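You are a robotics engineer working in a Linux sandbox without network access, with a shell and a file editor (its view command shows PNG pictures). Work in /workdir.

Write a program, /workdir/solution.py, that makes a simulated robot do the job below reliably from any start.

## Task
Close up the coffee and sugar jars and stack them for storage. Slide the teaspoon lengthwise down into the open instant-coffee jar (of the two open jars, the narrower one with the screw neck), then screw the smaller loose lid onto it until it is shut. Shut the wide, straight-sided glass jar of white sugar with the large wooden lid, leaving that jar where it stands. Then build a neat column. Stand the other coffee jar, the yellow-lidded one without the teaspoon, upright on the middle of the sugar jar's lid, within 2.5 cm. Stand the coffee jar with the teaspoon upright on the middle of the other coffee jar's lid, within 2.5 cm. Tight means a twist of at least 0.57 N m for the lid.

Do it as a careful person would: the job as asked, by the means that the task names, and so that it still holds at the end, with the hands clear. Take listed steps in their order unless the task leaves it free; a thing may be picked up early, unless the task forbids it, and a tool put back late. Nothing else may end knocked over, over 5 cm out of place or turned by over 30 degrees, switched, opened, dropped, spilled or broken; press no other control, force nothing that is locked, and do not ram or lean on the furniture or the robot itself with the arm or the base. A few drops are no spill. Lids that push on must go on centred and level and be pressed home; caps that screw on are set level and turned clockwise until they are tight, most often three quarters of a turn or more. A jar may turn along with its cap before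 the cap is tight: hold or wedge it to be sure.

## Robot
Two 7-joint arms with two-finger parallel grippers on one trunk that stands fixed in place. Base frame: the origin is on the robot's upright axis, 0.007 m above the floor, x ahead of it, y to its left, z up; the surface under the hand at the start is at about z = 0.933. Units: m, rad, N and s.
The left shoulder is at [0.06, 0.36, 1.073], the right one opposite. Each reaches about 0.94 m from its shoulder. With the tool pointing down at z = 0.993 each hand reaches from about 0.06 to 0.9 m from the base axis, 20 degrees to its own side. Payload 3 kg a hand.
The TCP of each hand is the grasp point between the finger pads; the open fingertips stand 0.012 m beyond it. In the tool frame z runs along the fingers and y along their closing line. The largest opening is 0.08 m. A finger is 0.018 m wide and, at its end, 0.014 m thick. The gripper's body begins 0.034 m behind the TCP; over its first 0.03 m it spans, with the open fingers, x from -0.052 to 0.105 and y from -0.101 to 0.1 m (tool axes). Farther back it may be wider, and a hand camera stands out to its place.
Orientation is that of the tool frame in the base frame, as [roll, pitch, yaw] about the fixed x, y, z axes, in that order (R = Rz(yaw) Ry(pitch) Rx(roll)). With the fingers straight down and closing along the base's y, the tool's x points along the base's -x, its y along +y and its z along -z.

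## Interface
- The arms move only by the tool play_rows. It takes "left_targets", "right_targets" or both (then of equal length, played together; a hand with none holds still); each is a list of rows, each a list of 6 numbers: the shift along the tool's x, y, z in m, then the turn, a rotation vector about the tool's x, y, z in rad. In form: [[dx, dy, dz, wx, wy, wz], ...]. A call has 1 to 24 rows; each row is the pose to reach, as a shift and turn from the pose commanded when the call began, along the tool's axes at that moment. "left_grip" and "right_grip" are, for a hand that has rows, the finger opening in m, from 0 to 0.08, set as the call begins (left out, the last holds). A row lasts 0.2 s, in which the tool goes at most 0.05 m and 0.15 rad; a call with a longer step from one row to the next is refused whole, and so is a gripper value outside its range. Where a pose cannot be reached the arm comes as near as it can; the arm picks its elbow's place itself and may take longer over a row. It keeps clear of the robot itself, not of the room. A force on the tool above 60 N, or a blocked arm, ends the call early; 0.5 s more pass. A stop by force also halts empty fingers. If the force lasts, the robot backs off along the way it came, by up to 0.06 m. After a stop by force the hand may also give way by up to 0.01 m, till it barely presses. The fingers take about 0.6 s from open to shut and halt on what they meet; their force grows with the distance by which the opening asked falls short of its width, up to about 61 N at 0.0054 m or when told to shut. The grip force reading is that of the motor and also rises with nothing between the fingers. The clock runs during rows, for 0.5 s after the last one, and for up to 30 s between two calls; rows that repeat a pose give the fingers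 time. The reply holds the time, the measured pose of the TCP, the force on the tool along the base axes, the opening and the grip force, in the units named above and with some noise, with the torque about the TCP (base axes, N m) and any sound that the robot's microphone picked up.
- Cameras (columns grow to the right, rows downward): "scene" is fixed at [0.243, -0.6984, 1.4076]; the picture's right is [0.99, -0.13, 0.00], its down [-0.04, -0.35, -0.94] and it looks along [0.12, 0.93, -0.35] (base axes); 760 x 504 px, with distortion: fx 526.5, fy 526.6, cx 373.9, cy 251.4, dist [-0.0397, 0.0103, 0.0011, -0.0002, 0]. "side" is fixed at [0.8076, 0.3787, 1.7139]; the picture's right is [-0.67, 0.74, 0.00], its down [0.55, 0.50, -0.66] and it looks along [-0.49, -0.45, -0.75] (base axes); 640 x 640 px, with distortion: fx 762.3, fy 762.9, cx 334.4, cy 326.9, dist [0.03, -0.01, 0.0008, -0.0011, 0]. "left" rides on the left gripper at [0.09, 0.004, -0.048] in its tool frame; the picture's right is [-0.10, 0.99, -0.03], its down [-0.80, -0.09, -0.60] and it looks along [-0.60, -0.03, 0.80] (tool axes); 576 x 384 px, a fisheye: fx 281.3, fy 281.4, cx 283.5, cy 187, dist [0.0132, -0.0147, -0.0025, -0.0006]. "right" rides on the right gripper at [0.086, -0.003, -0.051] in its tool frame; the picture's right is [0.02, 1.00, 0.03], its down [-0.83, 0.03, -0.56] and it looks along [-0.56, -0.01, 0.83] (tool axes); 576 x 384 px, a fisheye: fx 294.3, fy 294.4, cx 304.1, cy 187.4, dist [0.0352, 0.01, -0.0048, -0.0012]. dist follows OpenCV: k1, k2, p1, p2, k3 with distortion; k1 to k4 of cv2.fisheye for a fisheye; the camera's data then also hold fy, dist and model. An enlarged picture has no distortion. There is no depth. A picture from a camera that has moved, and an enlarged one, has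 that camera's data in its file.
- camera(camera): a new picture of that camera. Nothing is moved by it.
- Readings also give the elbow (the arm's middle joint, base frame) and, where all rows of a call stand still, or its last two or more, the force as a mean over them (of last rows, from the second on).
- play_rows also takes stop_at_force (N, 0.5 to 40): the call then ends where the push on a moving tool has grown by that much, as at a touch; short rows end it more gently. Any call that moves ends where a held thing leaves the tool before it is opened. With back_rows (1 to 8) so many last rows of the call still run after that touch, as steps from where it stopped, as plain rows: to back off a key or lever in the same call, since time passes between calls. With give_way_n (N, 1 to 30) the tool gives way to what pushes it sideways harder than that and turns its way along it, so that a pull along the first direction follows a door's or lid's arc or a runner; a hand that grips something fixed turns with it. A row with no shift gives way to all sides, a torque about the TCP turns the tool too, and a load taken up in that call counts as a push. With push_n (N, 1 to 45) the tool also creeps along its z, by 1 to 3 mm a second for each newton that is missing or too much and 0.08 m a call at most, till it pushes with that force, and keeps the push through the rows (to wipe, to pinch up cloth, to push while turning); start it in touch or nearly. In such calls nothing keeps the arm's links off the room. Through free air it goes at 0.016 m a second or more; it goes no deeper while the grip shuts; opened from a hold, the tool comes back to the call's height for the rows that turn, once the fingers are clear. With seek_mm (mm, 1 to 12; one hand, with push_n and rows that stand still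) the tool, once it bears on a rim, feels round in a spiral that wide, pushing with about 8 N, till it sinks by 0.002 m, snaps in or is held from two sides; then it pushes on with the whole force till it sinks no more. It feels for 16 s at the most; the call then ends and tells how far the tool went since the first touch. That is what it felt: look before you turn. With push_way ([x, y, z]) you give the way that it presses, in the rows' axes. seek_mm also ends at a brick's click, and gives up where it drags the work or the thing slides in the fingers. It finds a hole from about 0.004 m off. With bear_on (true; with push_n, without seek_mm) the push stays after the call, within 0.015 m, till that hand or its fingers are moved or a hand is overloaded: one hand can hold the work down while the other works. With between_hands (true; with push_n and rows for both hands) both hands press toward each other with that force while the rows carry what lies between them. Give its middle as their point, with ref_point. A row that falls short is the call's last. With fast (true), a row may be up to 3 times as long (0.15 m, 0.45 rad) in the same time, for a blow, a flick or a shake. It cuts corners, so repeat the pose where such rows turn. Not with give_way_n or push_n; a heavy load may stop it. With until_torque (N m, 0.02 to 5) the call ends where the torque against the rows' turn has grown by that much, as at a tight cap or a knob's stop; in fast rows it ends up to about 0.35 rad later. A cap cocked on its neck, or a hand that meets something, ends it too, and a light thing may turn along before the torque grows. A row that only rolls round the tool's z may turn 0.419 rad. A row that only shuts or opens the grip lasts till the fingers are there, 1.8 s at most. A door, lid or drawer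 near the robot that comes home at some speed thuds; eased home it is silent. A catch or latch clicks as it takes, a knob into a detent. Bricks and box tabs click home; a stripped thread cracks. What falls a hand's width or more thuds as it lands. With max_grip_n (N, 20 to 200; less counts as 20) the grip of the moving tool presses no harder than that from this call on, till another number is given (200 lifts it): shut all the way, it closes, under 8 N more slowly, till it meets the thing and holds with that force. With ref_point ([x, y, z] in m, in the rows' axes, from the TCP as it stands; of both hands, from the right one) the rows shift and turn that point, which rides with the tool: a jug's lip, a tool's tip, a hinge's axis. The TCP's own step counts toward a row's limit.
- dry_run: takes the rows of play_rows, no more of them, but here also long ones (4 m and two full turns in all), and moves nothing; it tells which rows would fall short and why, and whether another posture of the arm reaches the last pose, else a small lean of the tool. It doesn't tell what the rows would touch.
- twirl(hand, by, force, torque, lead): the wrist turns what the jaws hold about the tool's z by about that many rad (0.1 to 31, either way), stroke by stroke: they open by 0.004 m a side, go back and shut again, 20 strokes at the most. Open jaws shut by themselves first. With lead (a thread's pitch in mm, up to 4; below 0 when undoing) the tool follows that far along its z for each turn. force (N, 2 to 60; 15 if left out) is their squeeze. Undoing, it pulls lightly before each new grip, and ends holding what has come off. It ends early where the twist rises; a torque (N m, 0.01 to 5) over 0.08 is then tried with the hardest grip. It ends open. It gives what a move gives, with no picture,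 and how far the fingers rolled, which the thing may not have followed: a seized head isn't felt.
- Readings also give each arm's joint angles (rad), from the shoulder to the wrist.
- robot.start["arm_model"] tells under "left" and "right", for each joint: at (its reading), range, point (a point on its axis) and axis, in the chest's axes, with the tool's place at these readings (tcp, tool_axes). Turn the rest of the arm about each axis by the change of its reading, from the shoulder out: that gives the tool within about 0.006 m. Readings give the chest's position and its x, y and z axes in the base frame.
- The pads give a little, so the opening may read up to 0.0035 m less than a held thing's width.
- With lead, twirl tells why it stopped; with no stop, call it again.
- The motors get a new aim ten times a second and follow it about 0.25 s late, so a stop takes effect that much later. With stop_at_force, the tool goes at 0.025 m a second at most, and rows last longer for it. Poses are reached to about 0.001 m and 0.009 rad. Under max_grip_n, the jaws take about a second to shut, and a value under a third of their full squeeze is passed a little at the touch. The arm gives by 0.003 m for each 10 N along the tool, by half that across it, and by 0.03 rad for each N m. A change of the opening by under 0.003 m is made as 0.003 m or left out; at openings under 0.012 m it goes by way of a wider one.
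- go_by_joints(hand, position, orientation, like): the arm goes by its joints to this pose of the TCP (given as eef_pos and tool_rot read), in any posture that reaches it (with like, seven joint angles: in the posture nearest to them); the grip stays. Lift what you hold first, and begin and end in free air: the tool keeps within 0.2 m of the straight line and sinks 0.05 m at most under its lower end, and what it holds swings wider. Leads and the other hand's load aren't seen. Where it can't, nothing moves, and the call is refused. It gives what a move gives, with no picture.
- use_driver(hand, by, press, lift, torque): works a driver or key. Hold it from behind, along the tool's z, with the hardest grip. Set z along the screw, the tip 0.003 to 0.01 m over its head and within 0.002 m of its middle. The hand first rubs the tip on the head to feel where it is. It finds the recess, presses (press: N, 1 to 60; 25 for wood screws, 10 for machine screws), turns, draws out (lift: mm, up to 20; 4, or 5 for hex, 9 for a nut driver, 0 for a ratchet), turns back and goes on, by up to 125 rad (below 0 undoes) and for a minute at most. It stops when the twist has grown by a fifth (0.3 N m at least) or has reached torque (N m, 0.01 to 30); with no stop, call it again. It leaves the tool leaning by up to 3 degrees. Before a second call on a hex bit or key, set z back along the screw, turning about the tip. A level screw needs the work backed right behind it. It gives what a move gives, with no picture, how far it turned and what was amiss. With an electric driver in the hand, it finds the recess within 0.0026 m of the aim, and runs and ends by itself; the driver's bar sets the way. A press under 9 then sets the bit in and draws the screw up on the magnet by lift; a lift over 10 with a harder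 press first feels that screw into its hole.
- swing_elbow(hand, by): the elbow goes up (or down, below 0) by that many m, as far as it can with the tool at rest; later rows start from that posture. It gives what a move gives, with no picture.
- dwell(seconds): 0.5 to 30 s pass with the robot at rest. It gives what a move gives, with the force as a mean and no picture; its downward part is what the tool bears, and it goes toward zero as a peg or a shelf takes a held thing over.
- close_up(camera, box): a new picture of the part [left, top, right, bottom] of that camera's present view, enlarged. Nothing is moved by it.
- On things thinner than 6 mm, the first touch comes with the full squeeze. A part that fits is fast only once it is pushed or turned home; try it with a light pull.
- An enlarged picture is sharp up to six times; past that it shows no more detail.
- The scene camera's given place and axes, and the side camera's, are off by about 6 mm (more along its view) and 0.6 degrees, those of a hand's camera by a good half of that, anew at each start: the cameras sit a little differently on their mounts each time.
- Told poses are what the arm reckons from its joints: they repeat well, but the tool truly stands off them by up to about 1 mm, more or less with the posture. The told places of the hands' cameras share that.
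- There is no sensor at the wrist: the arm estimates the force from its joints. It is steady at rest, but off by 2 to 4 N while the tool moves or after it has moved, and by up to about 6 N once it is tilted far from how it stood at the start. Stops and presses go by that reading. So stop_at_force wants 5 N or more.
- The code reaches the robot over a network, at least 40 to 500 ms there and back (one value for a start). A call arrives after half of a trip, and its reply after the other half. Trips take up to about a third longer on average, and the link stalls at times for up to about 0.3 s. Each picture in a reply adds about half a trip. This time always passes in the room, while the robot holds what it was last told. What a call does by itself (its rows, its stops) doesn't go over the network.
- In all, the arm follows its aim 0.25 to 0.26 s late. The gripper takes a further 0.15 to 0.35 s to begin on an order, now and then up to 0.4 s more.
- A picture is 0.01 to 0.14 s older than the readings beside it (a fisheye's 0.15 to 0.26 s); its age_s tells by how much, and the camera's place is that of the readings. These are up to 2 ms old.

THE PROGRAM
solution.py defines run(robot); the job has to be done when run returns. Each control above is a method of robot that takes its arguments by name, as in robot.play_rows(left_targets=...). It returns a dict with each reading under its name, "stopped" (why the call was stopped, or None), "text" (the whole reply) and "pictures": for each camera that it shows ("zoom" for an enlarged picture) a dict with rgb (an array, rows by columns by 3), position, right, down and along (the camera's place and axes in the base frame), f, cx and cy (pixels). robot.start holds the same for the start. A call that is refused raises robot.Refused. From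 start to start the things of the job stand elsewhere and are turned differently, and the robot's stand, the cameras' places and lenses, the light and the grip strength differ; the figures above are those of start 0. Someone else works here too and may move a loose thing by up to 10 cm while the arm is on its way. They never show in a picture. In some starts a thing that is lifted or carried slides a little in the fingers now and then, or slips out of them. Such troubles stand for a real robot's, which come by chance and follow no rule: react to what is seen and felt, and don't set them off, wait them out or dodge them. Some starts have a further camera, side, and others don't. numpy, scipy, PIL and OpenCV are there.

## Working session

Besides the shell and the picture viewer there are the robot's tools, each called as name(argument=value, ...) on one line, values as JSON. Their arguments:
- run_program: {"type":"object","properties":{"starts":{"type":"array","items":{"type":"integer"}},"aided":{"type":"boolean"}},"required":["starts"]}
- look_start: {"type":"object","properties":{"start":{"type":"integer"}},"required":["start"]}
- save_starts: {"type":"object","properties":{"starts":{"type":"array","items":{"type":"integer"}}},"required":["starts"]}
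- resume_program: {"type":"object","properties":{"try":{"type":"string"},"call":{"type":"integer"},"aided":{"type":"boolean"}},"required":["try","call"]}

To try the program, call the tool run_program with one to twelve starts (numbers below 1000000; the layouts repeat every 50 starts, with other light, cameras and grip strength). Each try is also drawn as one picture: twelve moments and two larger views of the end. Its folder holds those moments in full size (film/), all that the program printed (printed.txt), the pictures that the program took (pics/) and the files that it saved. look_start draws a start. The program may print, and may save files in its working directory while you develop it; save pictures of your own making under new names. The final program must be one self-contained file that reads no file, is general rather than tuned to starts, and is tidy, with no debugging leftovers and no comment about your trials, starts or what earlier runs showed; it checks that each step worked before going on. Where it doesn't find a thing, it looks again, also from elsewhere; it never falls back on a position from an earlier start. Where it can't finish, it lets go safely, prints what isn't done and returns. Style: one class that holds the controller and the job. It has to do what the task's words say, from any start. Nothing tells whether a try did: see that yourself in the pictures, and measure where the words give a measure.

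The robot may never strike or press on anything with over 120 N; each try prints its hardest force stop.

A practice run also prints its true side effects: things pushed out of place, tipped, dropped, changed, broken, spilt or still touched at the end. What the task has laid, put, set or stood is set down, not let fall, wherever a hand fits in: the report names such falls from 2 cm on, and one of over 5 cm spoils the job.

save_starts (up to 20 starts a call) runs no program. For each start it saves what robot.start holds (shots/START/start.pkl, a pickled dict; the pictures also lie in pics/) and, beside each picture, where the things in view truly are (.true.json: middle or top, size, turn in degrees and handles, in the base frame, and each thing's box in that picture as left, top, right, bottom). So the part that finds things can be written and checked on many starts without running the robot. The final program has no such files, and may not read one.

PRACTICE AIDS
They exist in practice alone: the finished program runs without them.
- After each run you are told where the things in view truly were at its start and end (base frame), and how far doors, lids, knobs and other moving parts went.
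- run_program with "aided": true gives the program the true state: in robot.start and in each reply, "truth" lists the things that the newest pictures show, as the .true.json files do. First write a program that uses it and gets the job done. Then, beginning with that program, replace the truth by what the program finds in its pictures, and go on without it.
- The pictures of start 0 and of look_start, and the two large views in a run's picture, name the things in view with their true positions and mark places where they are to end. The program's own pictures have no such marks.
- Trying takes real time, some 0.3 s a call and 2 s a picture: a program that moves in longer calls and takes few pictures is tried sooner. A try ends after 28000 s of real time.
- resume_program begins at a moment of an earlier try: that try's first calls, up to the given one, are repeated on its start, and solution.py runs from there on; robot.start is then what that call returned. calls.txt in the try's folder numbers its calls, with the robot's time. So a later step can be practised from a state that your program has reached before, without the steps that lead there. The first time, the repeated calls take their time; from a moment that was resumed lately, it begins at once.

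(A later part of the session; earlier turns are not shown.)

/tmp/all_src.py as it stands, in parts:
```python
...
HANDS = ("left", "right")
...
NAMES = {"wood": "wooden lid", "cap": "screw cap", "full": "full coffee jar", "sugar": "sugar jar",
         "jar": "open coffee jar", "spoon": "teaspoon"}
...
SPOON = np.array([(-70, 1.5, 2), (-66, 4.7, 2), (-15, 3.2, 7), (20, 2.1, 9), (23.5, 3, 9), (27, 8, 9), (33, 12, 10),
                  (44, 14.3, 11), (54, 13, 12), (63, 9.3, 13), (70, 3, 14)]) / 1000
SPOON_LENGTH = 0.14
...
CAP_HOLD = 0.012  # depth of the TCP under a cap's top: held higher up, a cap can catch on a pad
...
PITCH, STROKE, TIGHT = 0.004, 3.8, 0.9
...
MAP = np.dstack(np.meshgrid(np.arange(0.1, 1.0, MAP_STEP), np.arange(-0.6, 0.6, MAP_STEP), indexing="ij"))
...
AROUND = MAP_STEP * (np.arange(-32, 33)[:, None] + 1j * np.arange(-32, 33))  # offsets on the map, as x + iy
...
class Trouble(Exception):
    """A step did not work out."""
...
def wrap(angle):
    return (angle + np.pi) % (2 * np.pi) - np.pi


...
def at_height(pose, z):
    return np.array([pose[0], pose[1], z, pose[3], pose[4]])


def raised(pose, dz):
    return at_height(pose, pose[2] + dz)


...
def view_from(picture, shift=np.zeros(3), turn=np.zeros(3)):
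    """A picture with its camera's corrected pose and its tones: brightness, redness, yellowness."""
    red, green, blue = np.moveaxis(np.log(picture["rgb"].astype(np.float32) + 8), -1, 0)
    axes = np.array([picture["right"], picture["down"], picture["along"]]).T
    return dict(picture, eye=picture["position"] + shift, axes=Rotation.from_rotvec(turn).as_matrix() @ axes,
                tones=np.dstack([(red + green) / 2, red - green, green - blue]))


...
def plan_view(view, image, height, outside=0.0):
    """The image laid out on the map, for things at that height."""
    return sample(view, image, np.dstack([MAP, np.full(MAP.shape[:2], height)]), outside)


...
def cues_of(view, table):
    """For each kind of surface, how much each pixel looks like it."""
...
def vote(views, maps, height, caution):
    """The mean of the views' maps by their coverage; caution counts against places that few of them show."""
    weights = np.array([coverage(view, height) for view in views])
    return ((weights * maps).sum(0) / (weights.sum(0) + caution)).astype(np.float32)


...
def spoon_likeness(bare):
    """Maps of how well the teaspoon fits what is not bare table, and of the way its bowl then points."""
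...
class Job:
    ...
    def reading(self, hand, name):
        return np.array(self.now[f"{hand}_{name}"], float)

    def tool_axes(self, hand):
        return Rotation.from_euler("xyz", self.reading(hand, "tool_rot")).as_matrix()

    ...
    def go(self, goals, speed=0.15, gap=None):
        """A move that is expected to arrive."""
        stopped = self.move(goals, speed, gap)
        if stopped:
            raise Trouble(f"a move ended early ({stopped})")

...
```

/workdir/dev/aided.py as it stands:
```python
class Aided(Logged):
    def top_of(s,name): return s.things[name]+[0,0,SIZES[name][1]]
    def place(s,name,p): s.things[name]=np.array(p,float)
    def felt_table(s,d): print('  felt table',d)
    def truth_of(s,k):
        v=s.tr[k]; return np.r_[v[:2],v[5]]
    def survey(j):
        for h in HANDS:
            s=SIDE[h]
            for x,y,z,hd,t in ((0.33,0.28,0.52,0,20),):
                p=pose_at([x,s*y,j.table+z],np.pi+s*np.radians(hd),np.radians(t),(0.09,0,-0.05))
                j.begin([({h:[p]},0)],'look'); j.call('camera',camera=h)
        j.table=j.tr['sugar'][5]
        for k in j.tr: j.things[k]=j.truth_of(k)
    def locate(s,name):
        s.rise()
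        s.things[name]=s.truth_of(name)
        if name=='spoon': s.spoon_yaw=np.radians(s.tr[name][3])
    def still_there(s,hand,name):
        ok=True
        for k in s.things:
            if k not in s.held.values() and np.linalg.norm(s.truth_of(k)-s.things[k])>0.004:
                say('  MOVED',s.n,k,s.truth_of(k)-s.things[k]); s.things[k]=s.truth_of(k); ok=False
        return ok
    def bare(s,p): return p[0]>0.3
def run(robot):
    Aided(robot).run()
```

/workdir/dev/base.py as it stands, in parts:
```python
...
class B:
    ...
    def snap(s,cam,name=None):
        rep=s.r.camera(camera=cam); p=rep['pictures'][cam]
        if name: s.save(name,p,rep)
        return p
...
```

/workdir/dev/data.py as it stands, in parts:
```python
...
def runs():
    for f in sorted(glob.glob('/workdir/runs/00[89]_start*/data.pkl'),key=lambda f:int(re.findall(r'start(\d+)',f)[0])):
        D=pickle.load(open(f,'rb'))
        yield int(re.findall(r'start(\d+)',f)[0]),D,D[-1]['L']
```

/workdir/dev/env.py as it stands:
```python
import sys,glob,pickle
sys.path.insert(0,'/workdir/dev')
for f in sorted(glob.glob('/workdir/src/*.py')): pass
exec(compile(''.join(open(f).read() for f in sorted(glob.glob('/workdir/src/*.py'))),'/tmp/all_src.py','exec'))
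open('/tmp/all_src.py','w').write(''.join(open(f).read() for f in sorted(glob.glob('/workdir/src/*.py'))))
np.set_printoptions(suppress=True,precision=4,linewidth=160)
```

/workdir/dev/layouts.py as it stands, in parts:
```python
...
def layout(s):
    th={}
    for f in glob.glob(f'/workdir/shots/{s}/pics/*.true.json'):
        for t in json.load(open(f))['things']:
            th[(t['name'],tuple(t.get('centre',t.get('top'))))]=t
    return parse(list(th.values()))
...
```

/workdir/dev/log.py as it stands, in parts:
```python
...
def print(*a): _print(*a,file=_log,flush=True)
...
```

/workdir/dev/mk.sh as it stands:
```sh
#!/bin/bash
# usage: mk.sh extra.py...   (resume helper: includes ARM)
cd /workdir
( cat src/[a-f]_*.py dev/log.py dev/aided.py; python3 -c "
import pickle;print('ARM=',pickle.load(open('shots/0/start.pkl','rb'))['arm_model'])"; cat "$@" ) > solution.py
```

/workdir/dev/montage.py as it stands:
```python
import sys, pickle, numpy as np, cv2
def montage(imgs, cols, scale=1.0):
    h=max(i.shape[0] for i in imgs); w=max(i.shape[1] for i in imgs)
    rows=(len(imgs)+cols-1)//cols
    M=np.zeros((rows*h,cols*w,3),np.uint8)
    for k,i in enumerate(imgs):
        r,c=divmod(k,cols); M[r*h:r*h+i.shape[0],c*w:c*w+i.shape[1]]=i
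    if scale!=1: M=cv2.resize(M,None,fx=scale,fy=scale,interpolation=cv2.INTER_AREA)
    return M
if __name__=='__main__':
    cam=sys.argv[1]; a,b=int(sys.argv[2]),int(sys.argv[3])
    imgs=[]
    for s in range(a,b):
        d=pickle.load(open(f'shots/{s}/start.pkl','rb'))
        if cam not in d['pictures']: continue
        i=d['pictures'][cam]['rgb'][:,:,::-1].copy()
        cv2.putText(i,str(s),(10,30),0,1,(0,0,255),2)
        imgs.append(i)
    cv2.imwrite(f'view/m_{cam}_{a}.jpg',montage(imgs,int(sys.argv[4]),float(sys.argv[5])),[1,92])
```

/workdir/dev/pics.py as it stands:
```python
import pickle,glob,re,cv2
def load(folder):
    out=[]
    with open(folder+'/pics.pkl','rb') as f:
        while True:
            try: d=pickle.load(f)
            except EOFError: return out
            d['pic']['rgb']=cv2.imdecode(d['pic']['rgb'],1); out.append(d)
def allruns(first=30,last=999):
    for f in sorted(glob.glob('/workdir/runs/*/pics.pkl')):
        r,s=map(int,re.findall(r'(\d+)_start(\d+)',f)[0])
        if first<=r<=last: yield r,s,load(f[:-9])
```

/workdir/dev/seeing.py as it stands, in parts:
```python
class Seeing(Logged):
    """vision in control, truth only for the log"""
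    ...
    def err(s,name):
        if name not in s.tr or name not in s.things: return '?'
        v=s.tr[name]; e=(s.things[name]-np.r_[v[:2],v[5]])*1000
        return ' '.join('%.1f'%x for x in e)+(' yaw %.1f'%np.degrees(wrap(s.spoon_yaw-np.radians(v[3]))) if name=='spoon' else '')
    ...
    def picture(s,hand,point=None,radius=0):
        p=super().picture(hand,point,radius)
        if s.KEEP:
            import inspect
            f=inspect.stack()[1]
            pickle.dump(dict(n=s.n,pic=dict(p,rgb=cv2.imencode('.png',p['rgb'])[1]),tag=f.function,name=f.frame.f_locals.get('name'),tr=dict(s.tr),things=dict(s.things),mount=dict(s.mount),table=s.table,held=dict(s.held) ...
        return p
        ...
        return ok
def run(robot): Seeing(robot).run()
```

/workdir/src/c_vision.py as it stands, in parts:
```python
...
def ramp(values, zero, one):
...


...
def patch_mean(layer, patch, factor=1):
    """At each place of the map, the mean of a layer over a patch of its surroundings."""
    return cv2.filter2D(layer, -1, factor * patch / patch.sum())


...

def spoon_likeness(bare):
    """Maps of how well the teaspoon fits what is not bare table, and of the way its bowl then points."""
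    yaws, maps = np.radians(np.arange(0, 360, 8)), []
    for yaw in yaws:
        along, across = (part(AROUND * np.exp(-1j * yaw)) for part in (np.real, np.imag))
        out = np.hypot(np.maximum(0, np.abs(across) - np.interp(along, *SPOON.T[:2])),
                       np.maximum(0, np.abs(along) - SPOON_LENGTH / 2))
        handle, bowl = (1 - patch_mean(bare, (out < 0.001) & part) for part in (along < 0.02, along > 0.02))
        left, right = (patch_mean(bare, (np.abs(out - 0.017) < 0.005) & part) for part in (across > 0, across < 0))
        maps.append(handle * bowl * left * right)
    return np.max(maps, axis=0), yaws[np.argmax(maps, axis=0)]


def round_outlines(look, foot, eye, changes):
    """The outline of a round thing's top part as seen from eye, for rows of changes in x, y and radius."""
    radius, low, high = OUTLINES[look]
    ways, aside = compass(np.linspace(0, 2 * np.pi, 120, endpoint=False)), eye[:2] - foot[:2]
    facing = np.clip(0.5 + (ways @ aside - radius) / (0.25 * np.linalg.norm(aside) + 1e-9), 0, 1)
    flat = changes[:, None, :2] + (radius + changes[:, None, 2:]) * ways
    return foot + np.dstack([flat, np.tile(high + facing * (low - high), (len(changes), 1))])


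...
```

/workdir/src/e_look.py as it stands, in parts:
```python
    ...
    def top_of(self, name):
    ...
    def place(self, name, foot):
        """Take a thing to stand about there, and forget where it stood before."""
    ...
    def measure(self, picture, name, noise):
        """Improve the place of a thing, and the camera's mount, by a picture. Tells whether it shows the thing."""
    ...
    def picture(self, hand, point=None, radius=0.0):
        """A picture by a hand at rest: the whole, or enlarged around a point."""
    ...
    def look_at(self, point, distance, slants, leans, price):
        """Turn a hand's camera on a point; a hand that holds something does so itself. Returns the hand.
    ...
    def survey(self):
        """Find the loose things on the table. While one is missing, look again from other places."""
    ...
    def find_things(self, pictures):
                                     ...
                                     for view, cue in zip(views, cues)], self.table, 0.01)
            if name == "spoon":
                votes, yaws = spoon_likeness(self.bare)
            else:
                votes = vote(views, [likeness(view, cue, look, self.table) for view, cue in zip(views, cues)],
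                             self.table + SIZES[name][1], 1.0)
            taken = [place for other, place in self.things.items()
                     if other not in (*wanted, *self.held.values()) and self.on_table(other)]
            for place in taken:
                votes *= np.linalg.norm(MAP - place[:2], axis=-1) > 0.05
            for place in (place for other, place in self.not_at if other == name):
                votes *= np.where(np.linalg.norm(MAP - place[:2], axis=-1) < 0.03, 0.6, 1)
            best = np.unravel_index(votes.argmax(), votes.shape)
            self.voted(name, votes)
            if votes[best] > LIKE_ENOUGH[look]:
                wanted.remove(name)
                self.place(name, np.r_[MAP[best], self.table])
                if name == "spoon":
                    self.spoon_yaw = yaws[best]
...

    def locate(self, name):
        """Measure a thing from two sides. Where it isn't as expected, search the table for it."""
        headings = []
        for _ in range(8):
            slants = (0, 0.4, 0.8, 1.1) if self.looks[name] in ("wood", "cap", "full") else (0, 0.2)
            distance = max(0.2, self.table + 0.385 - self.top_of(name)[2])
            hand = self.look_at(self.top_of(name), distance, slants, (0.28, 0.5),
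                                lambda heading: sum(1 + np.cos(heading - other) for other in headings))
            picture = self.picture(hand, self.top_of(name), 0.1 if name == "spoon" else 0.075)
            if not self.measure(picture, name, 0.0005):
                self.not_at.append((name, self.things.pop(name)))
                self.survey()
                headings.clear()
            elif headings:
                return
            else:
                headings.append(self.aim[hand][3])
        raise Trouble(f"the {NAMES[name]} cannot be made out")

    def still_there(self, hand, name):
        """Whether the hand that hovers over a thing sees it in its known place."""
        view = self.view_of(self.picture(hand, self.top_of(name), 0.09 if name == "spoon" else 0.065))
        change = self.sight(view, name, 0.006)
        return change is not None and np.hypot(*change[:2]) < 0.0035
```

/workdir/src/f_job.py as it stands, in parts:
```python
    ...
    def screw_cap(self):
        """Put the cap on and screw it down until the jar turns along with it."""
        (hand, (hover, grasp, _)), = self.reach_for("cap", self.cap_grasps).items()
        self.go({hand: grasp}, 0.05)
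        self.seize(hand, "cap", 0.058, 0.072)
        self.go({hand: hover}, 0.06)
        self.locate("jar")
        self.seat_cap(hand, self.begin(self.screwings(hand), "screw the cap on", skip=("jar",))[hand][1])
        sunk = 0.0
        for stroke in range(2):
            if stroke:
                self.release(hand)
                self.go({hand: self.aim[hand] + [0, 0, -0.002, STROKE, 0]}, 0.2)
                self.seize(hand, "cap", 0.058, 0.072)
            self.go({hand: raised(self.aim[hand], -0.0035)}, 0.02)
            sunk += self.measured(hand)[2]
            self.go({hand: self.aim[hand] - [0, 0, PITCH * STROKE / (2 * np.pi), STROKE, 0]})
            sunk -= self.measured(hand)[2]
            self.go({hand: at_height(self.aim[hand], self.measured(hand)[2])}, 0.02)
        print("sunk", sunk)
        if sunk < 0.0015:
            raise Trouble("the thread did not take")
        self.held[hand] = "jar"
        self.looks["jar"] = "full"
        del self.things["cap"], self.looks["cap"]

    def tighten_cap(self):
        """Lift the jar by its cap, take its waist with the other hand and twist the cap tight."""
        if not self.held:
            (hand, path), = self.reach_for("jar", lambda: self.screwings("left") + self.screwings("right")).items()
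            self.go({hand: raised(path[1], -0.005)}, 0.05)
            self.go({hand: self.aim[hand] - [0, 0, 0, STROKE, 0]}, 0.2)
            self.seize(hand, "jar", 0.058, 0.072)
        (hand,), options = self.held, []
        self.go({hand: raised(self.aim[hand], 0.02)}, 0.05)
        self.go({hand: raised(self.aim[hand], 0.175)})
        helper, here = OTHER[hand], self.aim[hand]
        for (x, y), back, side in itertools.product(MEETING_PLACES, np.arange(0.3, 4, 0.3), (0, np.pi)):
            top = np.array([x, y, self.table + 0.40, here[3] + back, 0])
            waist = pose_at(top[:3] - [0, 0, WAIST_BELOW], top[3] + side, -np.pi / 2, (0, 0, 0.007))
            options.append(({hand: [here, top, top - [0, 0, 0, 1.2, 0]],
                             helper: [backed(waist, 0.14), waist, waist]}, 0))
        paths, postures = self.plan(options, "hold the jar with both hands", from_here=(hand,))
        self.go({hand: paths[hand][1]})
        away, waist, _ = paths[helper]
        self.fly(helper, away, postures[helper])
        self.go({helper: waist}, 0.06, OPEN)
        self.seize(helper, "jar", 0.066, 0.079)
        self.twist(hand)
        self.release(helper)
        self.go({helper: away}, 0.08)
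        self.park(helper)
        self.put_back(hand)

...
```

```bash
cd /workdir && cat > dev/surv.py <<'EOF'
# all survey picture sets with truth: yields (label, pictures, truth{name:(x,y,yaw)}, T)
import numpy as np, itertools
from pics import allruns
def surveys(first=30,last=999,old=True):
    if old:
        from data import runs
        for s,D,L in runs():
            yield f'o{s}',[d['pic'] for d in D if d['tag']=='survey'],{k:np.array(L[k]) for k in ('cap','full','wood','sugar','jar','spoon')},L['T']
    for r,s,D in allruns(first,last):
        S=list(itertools.takewhile(lambda d:d['tag']=='survey',D))[:6]
        if not S: continue
        tr=S[-1]['tr']
        if len(tr)<6: continue
        yield f'{r}/{s}',[d['pic'] for d in S],{k:np.r_[v[:2],np.radians(v[3])] for k,v in tr.items()},tr['sugar'][5]
EOF
cat > dev/t_spoon.py <<'EOF'
exec(open('/workdir/dev/env.py').read())
from surv import surveys
from montage import montage
B=[];ims=[]
for lab,P,tr,T in surveys():
    V=[view_from(p) for p in P]; C=[cues_of(v,T) for v in V]
    bare=vote(V,[plan_view(v,c['table'],T+0.005) for v,c in zip(V,C)],T,0.01)
    B.append((lab,bare,tr))
    m,yaw=spoon_likeness(bare)
    d=np.linalg.norm(MAP-tr['spoon'][:2],axis=-1)
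    i=np.unravel_index(np.argmax(m*(d<0.04)),m.shape); f=np.unravel_index(np.argmax(m*(d>0.06)),m.shape)
    print(lab,f'{d[i]*1000:2.0f}mm {m[i]:.2f}/{m[f]:.2f} {MAP[f].round(2)} yaw {np.degrees(wrap(yaw[i]-tr["spoon"][2])):.0f}')
    pb=np.pad(bare,40)
    ims.append(np.hstack([cv2.resize(np.dstack([pb[a:a+80,b:b+80]*255]*3).astype(np.uint8),None,fx=2,fy=2) for a,b in (i,f)]))
pickle.dump(B,open('/tmp/bare.pkl','wb'))
cv2.imwrite('view/spoon2.png',montage(ims,4))
EOF
python3 dev/t_spoon.py
```

```text
o0  4mm 0.79/0.55 [0.24 0.59] yaw -1
o1  4mm 0.61/0.62 [ 0.51 -0.57] yaw -2
o3  2mm 0.80/0.32 [0.24 0.45] yaw -3
o5  1mm 0.68/0.31 [ 0.49 -0.58] yaw 3
o7  4mm 0.61/0.25 [0.59 0.46] yaw 1
o9  4mm 0.91/0.37 [ 0.44 -0.57] yaw 1
o10  5mm 0.74/0.36 [ 0.48 -0.47] yaw -2
o11  1mm 0.64/0.65 [ 1.  -0.1] yaw 4
o13  2mm 0.93/0.29 [0.74 0.2 ] yaw 5
o18  3mm 0.39/0.30 [ 0.52 -0.55] yaw 0
o20  9mm 0.49/0.34 [ 0.48 -0.56] yaw 3
o24  2mm 0.62/0.25 [0.66 0.59] yaw 0
o29  4mm 0.46/0.33 [ 0.54 -0.44] yaw 0
o35  4mm 0.80/0.60 [ 0.48 -0.6 ] yaw 1
30/11  9mm 0.64/0.31 [0.99 0.29] yaw -4
30/18  4mm 0.38/0.67 [ 0.85 -0.51] yaw 0
30/35  5mm 0.73/0.43 [0.67 0.6 ] yaw 1
```

View /workdir/view/spoon2.png

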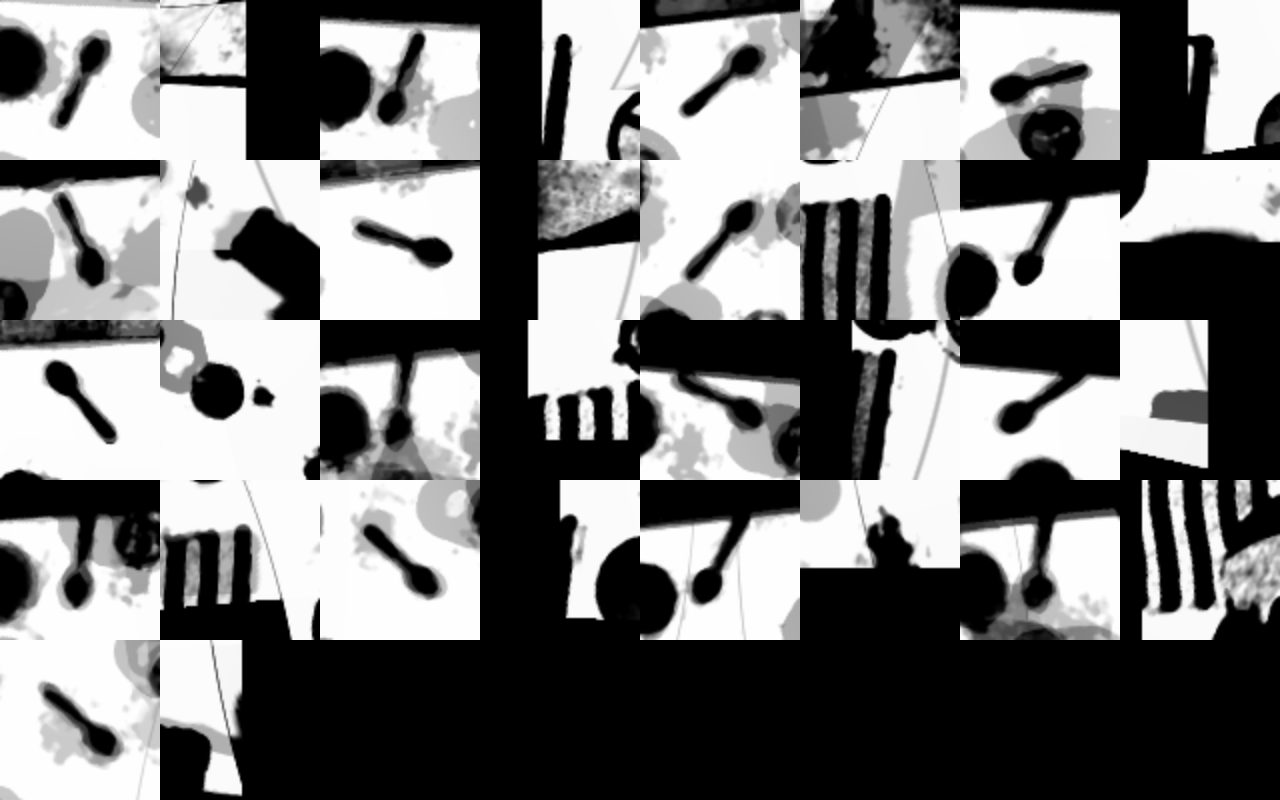

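```bash
cd /workdir && python3 - <<'EOF'
import re
p='src/c_vision.py'; s=open(p).read()
old=s[s.index('def spoon_likeness'):s.index('def round_outlines')]
new='''def spoon_likeness(bare):
    """Maps of how well the teaspoon fits what is not bare table, and of the way its bowl then points."""
    bare, yaws, maps = ramp(bare, 0.15, 0.7), np.radians(np.arange(0, 360, 8)), []
    for yaw in yaws:
        along, across = (part(AROUND * np.exp(-1j * yaw)) for part in (np.real, np.imag))
        out = np.hypot(np.maximum(0, np.abs(across) - np.interp(along, *SPOON.T[:2])),
                       np.maximum(0, np.abs(along) - SPOON_LENGTH / 2))
        body = [1 - patch_mean(bare, (out < 0.001) & part) for part in (along < 0.02, along > 0.02, abs(across) > 0.009)]
        border = [patch_mean(bare, (np.abs(out - 0.015) < 0.005) & (along > -0.04) & part)
                  for part in (across > 0, across < 0, (along > 0.07) & (abs(across) < 0.01))]
        maps.append(np.prod(body + border, axis=0))
    return np.max(maps, axis=0), yaws[np.argmax(maps, axis=0)]


'''
s=s.replace(old,new)
s=s.replace("return cv2.filter2D(layer, -1, factor * patch / patch.sum())","return cv2.filter2D(layer, -1, factor * patch / patch.sum(), borderType=cv2.BORDER_CONSTANT)")
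open(p,'w').write(s)
EOF
python3 dev/t_spoon.py
```

```text
o0  4mm 0.89/0.30 [0.27 0.  ] yaw -1
o1  0mm 0.84/0.47 [ 0.52 -0.57] yaw -2
o3  5mm 0.91/0.37 [ 0.68 -0.53] yaw -3
o5  4mm 0.81/0.33 [ 0.49 -0.58] yaw 3
o7  4mm 0.86/0.24 [0.31 0.26] yaw 1
o9  2mm 0.98/0.34 [ 0.62 -0.55] yaw 1
o10  7mm 0.86/0.43 [ 0.49 -0.57] yaw -2
o11  2mm 0.98/0.37 [ 0.6  -0.06] yaw 4
o13  2mm 0.96/0.32 [0.42 0.12] yaw -3
o18  3mm 0.45/0.49 [ 0.57 -0.49] yaw 0
o20  5mm 0.55/0.35 [ 0.48 -0.55] yaw -5
o24  2mm 0.95/0.35 [0.55 0.09] yaw 0
o29  2mm 0.88/0.62 [ 0.57 -0.44] yaw 0
o35  4mm 0.97/0.46 [ 0.66 -0.37] yaw 1
30/11  6mm 0.96/0.36 [ 0.6  -0.07] yaw -4
30/18  4mm 0.61/0.77 [ 0.85 -0.51] yaw 0
30/35  2mm 0.90/0.24 [ 0.54 -0.06] yaw 1
```

```bash
cd /workdir && cat dev/layouts.py && python3 - <<'EOF'
import sys,pickle,numpy as np,json,glob
sys.path.insert(0,'dev')
import layouts
print([n for n in dir(layouts) if not n.startswith('_')])
EOF
```

```text
import json,pickle,glob,numpy as np
def layout(s):
    th={}
    for f in glob.glob(f'/workdir/shots/{s}/pics/*.true.json'):
        for t in json.load(open(f))['things']:
            th[(t['name'],tuple(t.get('centre',t.get('top'))))]=t
    return parse(list(th.values()))
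def parse(th):
    L={'clutter':[]}
    tops=[t['top'][:2] for t in th if t['name']=='coffee jar' and 'top' in t]
    for t in th:
        if 'centre' not in t or 'size' not in t: continue
        c=np.array(t['centre'])
        if t['name']=='teaspoon': L['spoon']=np.r_[c[:2],np.radians(t['yaw'])]
        elif t['name']=='coffee jar':
            L['jar' if any(np.hypot(*(c[:2]-p))<0.01 for p in tops) else 'full']=c[:2]
        elif t['name'].startswith('glass'): L['sugar']=c[:2]; L['T']=t['foot_top_z'][0]
        elif t['name']=='lid':
            if t['size'][0]>0.08: L['wood']=c[:2]
            elif c[2]<1.0: L['cap']=c[:2]
        else: L['clutter'].append(t)
    return L
['glob', 'json', 'layout', 'np', 'parse', 'pickle']
```

```bash
cd /workdir && python3 - <<'EOF'
import sys,pickle,numpy as np,json,glob
sys.path.insert(0,'dev')
from layouts import layout
D={k:[] for k in('full','sugar','jar','spoon')}; C={}
for s in range(40):
    L=layout(s)
    order=['wood','cap','full','sugar','jar','spoon']
    if any(k not in L for k in order): print(s,'lacks',[k for k in order if k not in L]); continue
    for k in D:
        m=np.mean([L[o][:2] for o in order[:order.index(k)]],0)
        D[k].append(np.linalg.norm(L[k][:2]-m))
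    for t in L['clutter']: C.setdefault(t['name'],[]).append(np.linalg.norm(np.array(t['centre'][:2])-m))
for k in D: print(k,np.percentile(D[k],[0,50,90,100]).round(2))
for k in C: print(k,len(C[k]),np.percentile(C[k],[0,50,90,100]).round(2))
EOF
```

```text
0 lacks ['cap']
2 lacks ['cap']
6 lacks ['cap']
8 lacks ['cap']
9 lacks ['cap']
11 lacks ['cap']
13 lacks ['cap']
14 lacks ['cap']
16 lacks ['cap']
17 lacks ['cap']
19 lacks ['cap']
20 lacks ['cap']
21 lacks ['cap']
24 lacks ['cap']
26 lacks ['cap']
31 lacks ['cap']
33 lacks ['cap']
34 lacks ['cap']
36 lacks ['cap']
38 lacks ['cap']
39 lacks ['cap']
full [0.08 0.14 0.17 0.28]
sugar [0.11 0.2  0.31 0.37]
jar [0.12 0.21 0.3  0.34]
spoon [0.05 0.16 0.22 0.26]
saucer 2 [0.34 0.35 0.36 0.36]
```

```bash
cd /workdir && python3 - <<'EOF'
p='src/e_look.py'; s=open(p).read()
s=s.replace('''            for place in taken:
                votes *= np.linalg.norm(MAP - place[:2], axis=-1) > 0.05
''','''            if taken:
                apart = np.linalg.norm(MAP[:, :, None] - np.array(taken)[:, :2], axis=-1).min(2)
                votes *= (apart > 0.05) / (1 + (apart / (0.25 + 0.5 / len(taken))) ** 4)
''')
old=s[s.index('    def locate'):s.index('    def still_there')]
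new='''    def inspect(self, name):
        """Measure a thing from two sides. Tells whether it is about where it was thought to be."""
        headings, seen = [], 0
        slants = (0.1, 0.4, 0.8, 1.1) if self.looks[name] in ("wood", "cap", "full") else (0.1, 0.2)
        while seen < 2 and len(headings) - seen < 2:
            top = self.top_of(name)
            hand = self.look_at(top, max(0.2, self.table + 0.385 - top[2]), slants, (0.28, 0.5),
                                lambda heading: sum(1 + np.cos(heading - other) for other in headings[-1:]))
            seen += self.measure(self.picture(hand, top, 0.1 if name == "spoon" else 0.075), name, 0.0005)
            headings.append(self.aim[hand][3])
        return seen == 2

    def locate(self, name):
        """Measure a thing's place. Where it isn't as expected, search the table for it."""
        for _ in range(4):
            if self.inspect(name):
                return
            self.not_at.append((name, self.things[name]))
            self.survey()
        raise Trouble(f"the {NAMES[name]} cannot be made out")

'''
s=s.replace(old,new)
open(p,'w').write(s)

p='src/f_job.py'; s=open(p).read()
s=s.replace("self.go({hand: self.aim[hand] + [0, 0, -0.002, STROKE, 0]}, 0.2)","self.go({hand: self.aim[hand] + [0, 0, 0, STROKE, 0]}, 0.2)")
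s=s.replace("self.go({hand: raised(path[1], -0.005)}, 0.05)","self.go({hand: at_height(path[1], self.top_of(\"jar\")[2] - CAP_HOLD)}, 0.05)")
open(p,'w').write(s)

p='dev/seeing.py'; s=open(p).read()
s=s.replace('''def run(robot): Seeing(robot).run()''','''    def snap(s,tag,hand,point=None,radius=0,name=None):
        s.tag=tag; s.picture(hand,point,radius); s.tag=None
    def tip(s,hand,d): return s.reading(hand,'eef_pos')+s.tool_axes(hand)@np.array(d,float)
    def hand_over(s,giver,end,way):
        s.snap('given',giver)
        h=super().hand_over(giver,end,way); s.snap('taken',h); s.snap('taken2',giver); return h
    def begin(s,options,purpose,*a,**k):
        p=super().begin(options,purpose,*a,**k)
        if purpose in('put the teaspoon in','screw the cap on'):
            h=next(iter(p)); print('   hover',s.still_there(h,'jar'))
        if purpose=='hand the teaspoon over':
            for h in HANDS: s.snap('offer',h)
        return p
    def stow_spoon(s):
        super().stow_spoon()
        h=min(HANDS,key=lambda h:s.aim[h][2]); s.snap('stowed',h,s.top_of('jar')-[0,0,0.05],0.12)
    def correct(s,slopes,error,noise):
        t=s.table; ok=super().correct(slopes,error,noise)
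        if 'table' in slopes: print('  felt',error,ok,'table err before %.1f after %.1f'%((t-s.tr['sugar'][5])*1e3,(s.table-s.tr['sugar'][5])*1e3))
        elif not ok: print('    gate refused',error)
        return ok
    def stack(s,name,base):
        super().stack(name,base); print('  column',s.inspect(name),s.err(name))
def run(robot): Seeing(robot).run()''')
s=s.replace("tag=f.function,","tag=getattr(s,'tag',None) or f.function,")
open(p,'w').write(s)
EOF
sed -i 's# dev/aided.py##' dev/mk.sh && dev/mk.sh dev/seeing.py && python3 -c "import solution"
```

```text
(no output)
```

run_program(starts=[0,4,6,18], aided=true)

```text
start 0: the program ran to its end; ended at 539 s after 290 calls; force stops 0; side effects: none; picture: runs/031_start0/film.png
truly, at the start (base frame, m): teaspoon middle [0.359, -0.008, 0.94], turned 153.0 degrees; coffee jar top [0.372, 0.174, 0.937], turned -62.0 degrees; coffee jar middle [0.372, 0.174, 1.014], turned -62.0 degrees; glass storage jar middle [0.551, -0.052, 1.015], turned -87.0 degrees; coffee jar middle [0.546, 0.127, 1.014], turned -154.0 degrees; lid middle [0.33, -0.113, 0.945], turned -89.0 degrees; lid middle [0.546, 0.127, 1.086], turned -154.0 degrees
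truly, at the end (base frame, m): teaspoon middle [0.549, -0.049, 1.347], turned 97.0 degrees; coffee jar top [0.55, -0.052, 1.284], turned -114.0 degrees; coffee jar middle [0.55, -0.052, 1.362], turned -114.0 degrees; glass storage jar middle [0.551, -0.052, 1.015], turned -87.0 degrees; coffee jar middle [0.551, -0.052, 1.195], turned -154.0 degrees; lid middle [0.551, -0.052, 1.101], turned -91.0 degrees; lid middle [0.55, -0.052, 1.267], turned -154.0 degrees; enamel mug middle [0.391, -0.51, 0.973], turned -37.0 degrees; spray bottle trigger middle [0.744, -0.443, 1.158], turned to -0.0 degrees (shut 0.0, open 20.0)
truly, parts that move: spray bottle trigger turns from 0 (shut) to 20 (open) degrees: -0 at the start, -0 to -0 on the way, -0 at the end
  slide 75 spoon r [11. -1. 13.] tilt 82 h 0.00
  there? 108 jar False [-8.   1.2 -1.1] q 0.37 true err -0.0 -0.4 -0.4
  slide 185 wood l [-1. -0. -2.] tilt 3 h 0.02
  slide 189 wood l [-1. -1. -3.] tilt 4 h 0.16
The job is done.

start 4: the program ran to its end; ended at 1158 s after 684 calls; force stops 0; side effects: none; picture: runs/031_start4/film.png
truly, at the start (base frame, m): teaspoon middle [0.418, -0.016, 0.94], turned -155.0 degrees; coffee jar top [0.556, 0.146, 0.937], turned -146.0 degrees; coffee jar middle [0.556, 0.146, 1.015], turned -146.0 degrees; glass storage jar middle [0.666, -0.18, 1.015], turned -1.0 degrees; coffee jar middle [0.69, 0.064, 1.015], turned 142.0 degrees; lid middle [0.484, -0.159, 0.946], turned -86.0 degrees; lid middle [0.69, 0.064, 1.087], turned 142.0 degrees; lid middle [0.654, 0.227, 0.946], turned -86.0 degrees; saucer middle [0.709, -0.33, 0.943], turned -73.0 degrees
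truly, at the end (base frame, m): teaspoon middle [0.418, -0.016, 0.94], turned -155.0 degrees; coffee jar top [0.556, 0.146, 0.937], turned -146.0 degrees; coffee jar middle [0.556, 0.146, 1.015], turned -146.0 degrees; glass storage jar middle [0.666, -0.18, 1.015], turned -1.0 degrees; coffee jar middle [0.69, 0.064, 1.015], turned 142.0 degrees; lid middle [0.484, -0.159, 0.946], turned -86.0 degrees; lid middle [0.69, 0.064, 1.087], turned 142.0 degrees
truly, parts that move: spray bottle trigger turns from 0 (shut) to 20 (open) degrees: -0 at the start, -0 to -0 on the way, -0 at the end
he coffee jar: the fingers missed the teaspoon
  survey 218 6 wo 0.71/0.07 ca 0.54/0.16 fu 0.48/0.01 su 0.46/0.14 ja 0.13/0.03 sp 0.20/0.18 []
  there? 230 spoon False [ 3.6 -1.7  3.8] q 0.29 true err 345.8 -540.2 -3.6 yaw -22.5
  there? 243 spoon False [ 7.3 -0.4 -1.8] q 0.32 true err 345.8 -540.3 -4.1 yaw -19.4
  there? 256 spoon False [ 6.9  0.3 -1.1] q 0.32 true err 345.5 -540.7 -3.5 yaw -19.9
  there? 269 spoon False [ 6.5  0.1 -0.9] q 0.32 true err 345.4 -540.9 -2.8 yaw -19.8
  there? 282 spoon False [ 6.1  0.1 -0.5] q 0.32 true err 345.5 -541.0 -1.8 yaw -19.9
Trouble 300 while putting the teaspoon into the coffee jar: the fingers missed the teaspoon
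  there? 314 spoon False [ 5.9 -0.6  1. ] q 0.32 true err 345.5 -540.5 -3.2 yaw -20.3
  there? 327 spoon False [ 6.7 -0.9  0.5] q 0.31 true err 345.7 -540.3 -3.3 yaw -19.9
  survey 356 6 wo 0.71/0.08 ca 0.54/0.16 fu 0.48/0.01 su 0.46/0.14 ja 0.14/0.03 sp 0.16/0.16 []
  survey 390 6 wo 0.72/0.07 ca 0.55/0.16 fu 0.48/0.01 su 0.47/0.16 ja 0.13/0.03 sp 0.17/0.16 []
  survey 418 6 wo 0.71/0.08 ca 0.55/0.16 fu 0.48/0.01 su 0.46/0.13 ja 0.13/0.03 sp 0.15/0.14 []
  survey 445 6 wo 0.71/0.07 ca 0.54/0.16 fu 0.48/0.01 su 0.46/0.14 ja 0.12/0.03 sp 0.15/0.15 ['spoon']
  survey 469 6 wo 0.69/0.08 ca 0.67/0.16 fu 0.68/0.01 su 0.43/0.20 ja 0.11/0.04 sp 0.19/0.19 []
Trouble 469 while putting the teaspoon into the coffee jar: the teaspoon cannot be made out
  survey 499 6 wo 0.71/0.08 ca 0.54/0.18 fu 0.48/0.01 su 0.46/0.16 ja 0.13/0.04 sp 0.15/0.15 ['spoon']
  survey 523 6 wo 0.70/0.08 ca 0.68/0.16 fu 0.68/0.01 su 0.43/0.20 ja 0.11/0.04 sp 0.18/0.16 []
  survey 550 6 wo 0.71/0.08 ca 0.54/0.18 fu 0.48/0.01 su 0.46/0.16 ja 0.13/0.03 sp 0.14/0.13 ['spoon']
  survey 574 6 wo 0.70/0.08 ca 0.68/0.16 fu 0.68/0.01 su 0.42/0.20 ja 0.12/0.04 sp 0.17/0.16 []
  survey 602 6 wo 0.71/0.09 ca 0.54/0.18 fu 0.48/0.01 su 0.46/0.16 ja 0.12/0.04 sp 0.14/0.14 ['spoon']
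  survey 626 6 wo 0.70/0.08 ca 0.68/0.16 fu 0.68/0.01 su 0.44/0.21 ja 0.12/0.04 sp 0.15/0.15 ['spoon']
  survey 648 6 wo 0.73/0.10 ca 0.55/0.18 fu 0.60/0.03 su 0.43/0.13 ja 0.13/0.03 sp 0.17/0.14 []
  there? 660 spoon False [ 4.3  0.  -1.2] q 0.33 true err 348.1 -539.6 -1.7 yaw -19.7
Trouble 680 while putting the teaspoon into the coffee jar: the fingers missed the teaspoon
Not done: putting the teaspoon into the coffee jar; screwing the cap on; tightening the cap; shutting the sugar jar; standing the full coffee jar on the sugar jar; standing the jar with the teaspoon on top

start 6: the program ran to its end; ended at 628 s after 316 calls; force stops 0; side effects: none; picture: runs/031_start6/film.png
truly, at the start (base frame, m): teaspoon middle [0.273, 0.011, 0.954], turned 105.0 degrees; coffee jar top [0.296, 0.221, 0.951], turned -97.0 degrees; coffee jar middle [0.296, 0.221, 1.028], turned -97.0 degrees; glass storage jar middle [0.45, -0.155, 1.029], turned 129.0 degrees; coffee jar middle [0.49, 0.036, 1.028], turned 18.0 degrees; lid middle [0.324, -0.164, 0.959], turned -83.0 degrees; lid middle [0.49, 0.036, 1.1], turned 18.0 degrees; saucer middle [0.544, -0.313, 0.956], turned -86.0 degrees
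truly, at the end (base frame, m): teaspoon middle [0.3, 0.223, 1.014], turned 52.0 degrees; coffee jar top [0.299, 0.22, 0.951], turned -39.0 degrees; coffee jar middle [0.299, 0.22, 1.028], turned -39.0 degrees; glass storage jar middle [0.45, -0.155, 1.029], turned 129.0 degrees; coffee jar middle [0.49, 0.036, 1.028], turned 18.0 degrees; lid middle [0.321, -0.301, 0.959], turned -83.0 degrees; lid middle [0.49, 0.036, 1.1], turned 18.0 degrees; enamel mug middle [0.438, -0.575, 0.987], turned -66.0 degrees
truly, parts that move: spray bottle trigger turns from 0 (shut) to 20 (open) degrees: -0 at the start, -0 to -0 on the way, -0 at the end
  slide 83 spoon r [12.  0. 16.] tilt 81 h 0.00
  moved 206 wood [  -3. -137.    0.] yaw 0 tilt 0 hands [0.14, 0.55]
Trouble 222 while shutting the sugar jar: the left arm found no way to its pose
Trouble 245 while shutting the sugar jar: the left arm found no way to its pose
Trouble 268 while shutting the sugar jar: the left arm found no way to its pose
Trouble 291 while shutting the sugar jar: the left arm found no way to its pose
Trouble 314 while shutting the sugar jar: the left arm found no way to its pose
Not done: shutting the sugar jar; standing the full coffee jar on the sugar jar; standing the jar with the teaspoon on top

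start 18: the program ran to its end; ended at 699 s after 389 calls; force stops 0; side effects: none; picture: runs/031_start18/film.png
truly, at the start (base frame, m): teaspoon middle [0.262, 0.001, 0.944], turned -8.0 degrees; coffee jar top [0.217, 0.176, 0.941], turned -81.0 degrees; coffee jar middle [0.217, 0.176, 1.018], turned -81.0 degrees; glass storage jar middle [0.416, -0.006, 1.019], turned 20.0 degrees; coffee jar middle [0.509, 0.156, 1.018], turned 95.0 degrees; lid middle [0.304, -0.104, 0.949], turned -89.0 degrees; lid middle [0.509, 0.156, 1.09], turned 95.0 degrees; lid middle [0.468, 0.3, 0.95], turned -83.0 degrees; badly stained scouring sponge middle [0.603, 0.52, 0.957]
truly, at the end (base frame, m): teaspoon middle [0.409, -0.002, 1.355], turned -30.0 degrees; coffee jar top [0.418, -0.005, 1.287], turned 8.0 degrees; coffee jar middle [0.418, -0.005, 1.364], turned 8.0 degrees; glass storage jar middle [0.417, -0.005, 1.019], turned 22.0 degrees; coffee jar middle [0.417, -0.005, 1.198], turned 96.0 degrees; lid middle [0.417, -0.005, 1.103], turned -81.0 degrees; lid middle [0.417, -0.005, 1.27], turned 96.0 degrees; enamel mug middle [0.412, -0.428, 0.977], turned -62.0 degrees
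truly, parts that move: spray bottle trigger turns from 0 (shut) to 20 (open) degrees: -0 at the start, -0 to -0 on the way, -0 at the end
  slide 45 spoon r [-5. -0.  1.] tilt 42 h 0.34
  slide 79 spoon l [-12.  -0.  20.] tilt 84 h 0.00
  slide 98 cap l [-0. -0.  3.] tilt 0 h 0.28
  moved 200 wood [  56. -115.    0.] yaw 0 tilt 0 hands [0.13, 0.59]
  moved 220 wood [ 6. -5.  2.] yaw 6 tilt 2 hands [0.05, 0.06]
Trouble 220 while shutting the sugar jar: the wooden lid is not between the hands
  moved 222 wood [-4.  1. -3.] yaw 0 tilt 0 hands [0.09, 0.08]
  survey 261 6 wo 0.42/0.16 fu 0.64/0.26 su 0.40/0.20 ja 0.25/0.01 []
   294 heard: snap
The job is done.
```

```bash
cd /workdir && cat > dev/v_surv.py <<'EOF'
exec(open('/workdir/dev/env.py').read())
from pics import load
from montage import montage
D=[d for d in load(sys.argv[1]) if d['tag']=='survey'][int(sys.argv[2]):][:6]; T=D[-1]['tr']['sugar'][5]
V=[view_from(d['pic']) for d in D]; C=[cues_of(v,T) for v in V]
bare=vote(V,[plan_view(v,c['table'],T+0.005) for v,c in zip(V,C)],T,0.01)
g=lambda a: np.dstack([a*255]*3).astype(np.uint8)
cv2.imwrite('view/a.jpg',montage([V[i]['rgb'][:,:,::-1] for i in (0,2,3,5)]+[g(C[5]['table']),g(bare)],2),[1,92])
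EOF
python3 dev/v_surv.py runs/031_start4 0; grep -n "REFUSED" -B4 runs/031_start6/log.txt | head -24 | cut -c1-420
```

```text
121-      ~ spoon [0.272 0.176 1.293] yaw 61 tilt 100 z [1.223 1.363] in r [-3. -0. 65.]
122-  plan look at the table: best 2.01 ok 20/48 cpu 7
123-71 126s go_by_ r [0.308  0.1779 1.3545] h-75 t-13 F[-0.3 -0.4 -2.3] Tz 0.03 g 0.0085  
124-      ~ spoon [0.298 0.193 1.292] yaw 125 tilt 76 z [1.222 1.363] in r [-2. -0. 65.]
125:72 go_by_joints REFUSED it found no way there; nothing moved {'hand': 'right', 'position': [0.3362567385959202, 0.1996552628954838, 1.3265908907025643], 'like': [0.6301957332656345, 0.3709882543915379, 0.5006551804442916, 0.9917880737438644, 0.2303474313060286, 1.7930881920962494, 1.677623839563473], 'orientation': [-3.141592653589793, -0.39999999999999997, 2.6179938779914944]}
--
435-  located wood -0.3 0.7 -0.0
436-  plan take the wooden lid: best 1.61 ok 33/441 cpu 28
437-  plan park an arm: best 5.71 ok 1/4 cpu 28
438-217 429s go_by_ r [ 0.3597 -0.5007  1.3973] h151 t0 F[ 0.7  2.1 -2. ] Tz 0.0 g 0.08  
439:218 go_by_joints REFUSED it found no way there; nothing moved {'hand': 'left', 'position': [0.2763789833960333, -0.24758304354159888, 1.2469833890031325], 'like': [0.5633622380209451, 0.0019521528495896057, 0.7055384628408388, 1.7698435924701585, -0.23005261094516272, 0.9270849469973459, 0.492837508781019], 'orientation': [3.141592653589793, 0.48869219055841234, 2.2689280275926285]}
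440-219 431s go_by_ l [0.5432 0.2104 1.3529] h173 t-17 F[ 0.3  0.7 -0.7] Tz 0.14 g 0.0501  
441:220 go_by_joints REFUSED it found no way there; nothing moved {'hand': 'left', 'position': [0.2763789833960333, -0.24758304354159888, 1.2469833890031325], 'like': [0.5633622380209451, 0.0019521528495896057, 0.7055384628408388, 1.7698435924701585, -0.23005261094516272, 0.9270849469973459, 0.492837508781019], 'orientation': [3.141592653589793, 0.48869219055841234, 2.2689280275926285]}
442-221 432s go_by_ l [ 0.4763 -0.0486  1.2969] h152 t-23 F[ 0.4  0.  -0.6] Tz -0.01 g 0.0501  
443:222 go_by_joints REFUSED it found no way there; nothing moved {'hand': 'left', 'position': [0.2763789833960333, -0.24758304354159888, 1.2469833890031325], 'like': [0.5633622380209451, 0.0019521528495895502, 0.7055384628408387, 1.7698435924701585, -0.23005261094516272, 0.927084946997346, 0.49283750878101895], 'orientation': [3.141592653589793, 0.48869219055841234, 2.2689280275926285]}
444-Trouble 222 while shutting the sugar jar: the left arm found no way to its pose
445:223 play_rows REFUSED row 1 steps farther than a row can; nothing moved 
--
472-  plan take the wooden lid: best 1.60 ok 33/441 cpu 32
473-  plan park an arm: best 5.65 ok 1/4 cpu 32
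474-239 471s go_by_ r [ 0.3599 -0.5005  1.3968] h152 t0 F[ 1.6  2.8 -0.4] Tz 0.11 g 0.08  
475-240 474s go_by_ l [0.569  0.2542 1.3249] h173 t-13 F[-1.1 -1.4  1. ] Tz 0.02 g 0.0501  
476:241 go_by_joints REFUSED it found no way there; nothing moved {'hand': 'left', 'position': [0.27626666953041773, -0.24758135176362672, 1.2469200922837784], 'like': [0.563512008139241, 0.0018061457550822002, 0.7055166058494151, 1.770130521751271, -0.23004230488382102, 0.9269379064873351, 0.4930174482135073], 'orientation': [3.141592653589793, 0.48869219055841234, 2.2689280275926285]}
477-242 476s go_by_ l [ 0.5047 -0.0258  1.2825] h153 t-21 F[ 2.8  0.7 -0.8] Tz -0.06 g 0.0501  
```

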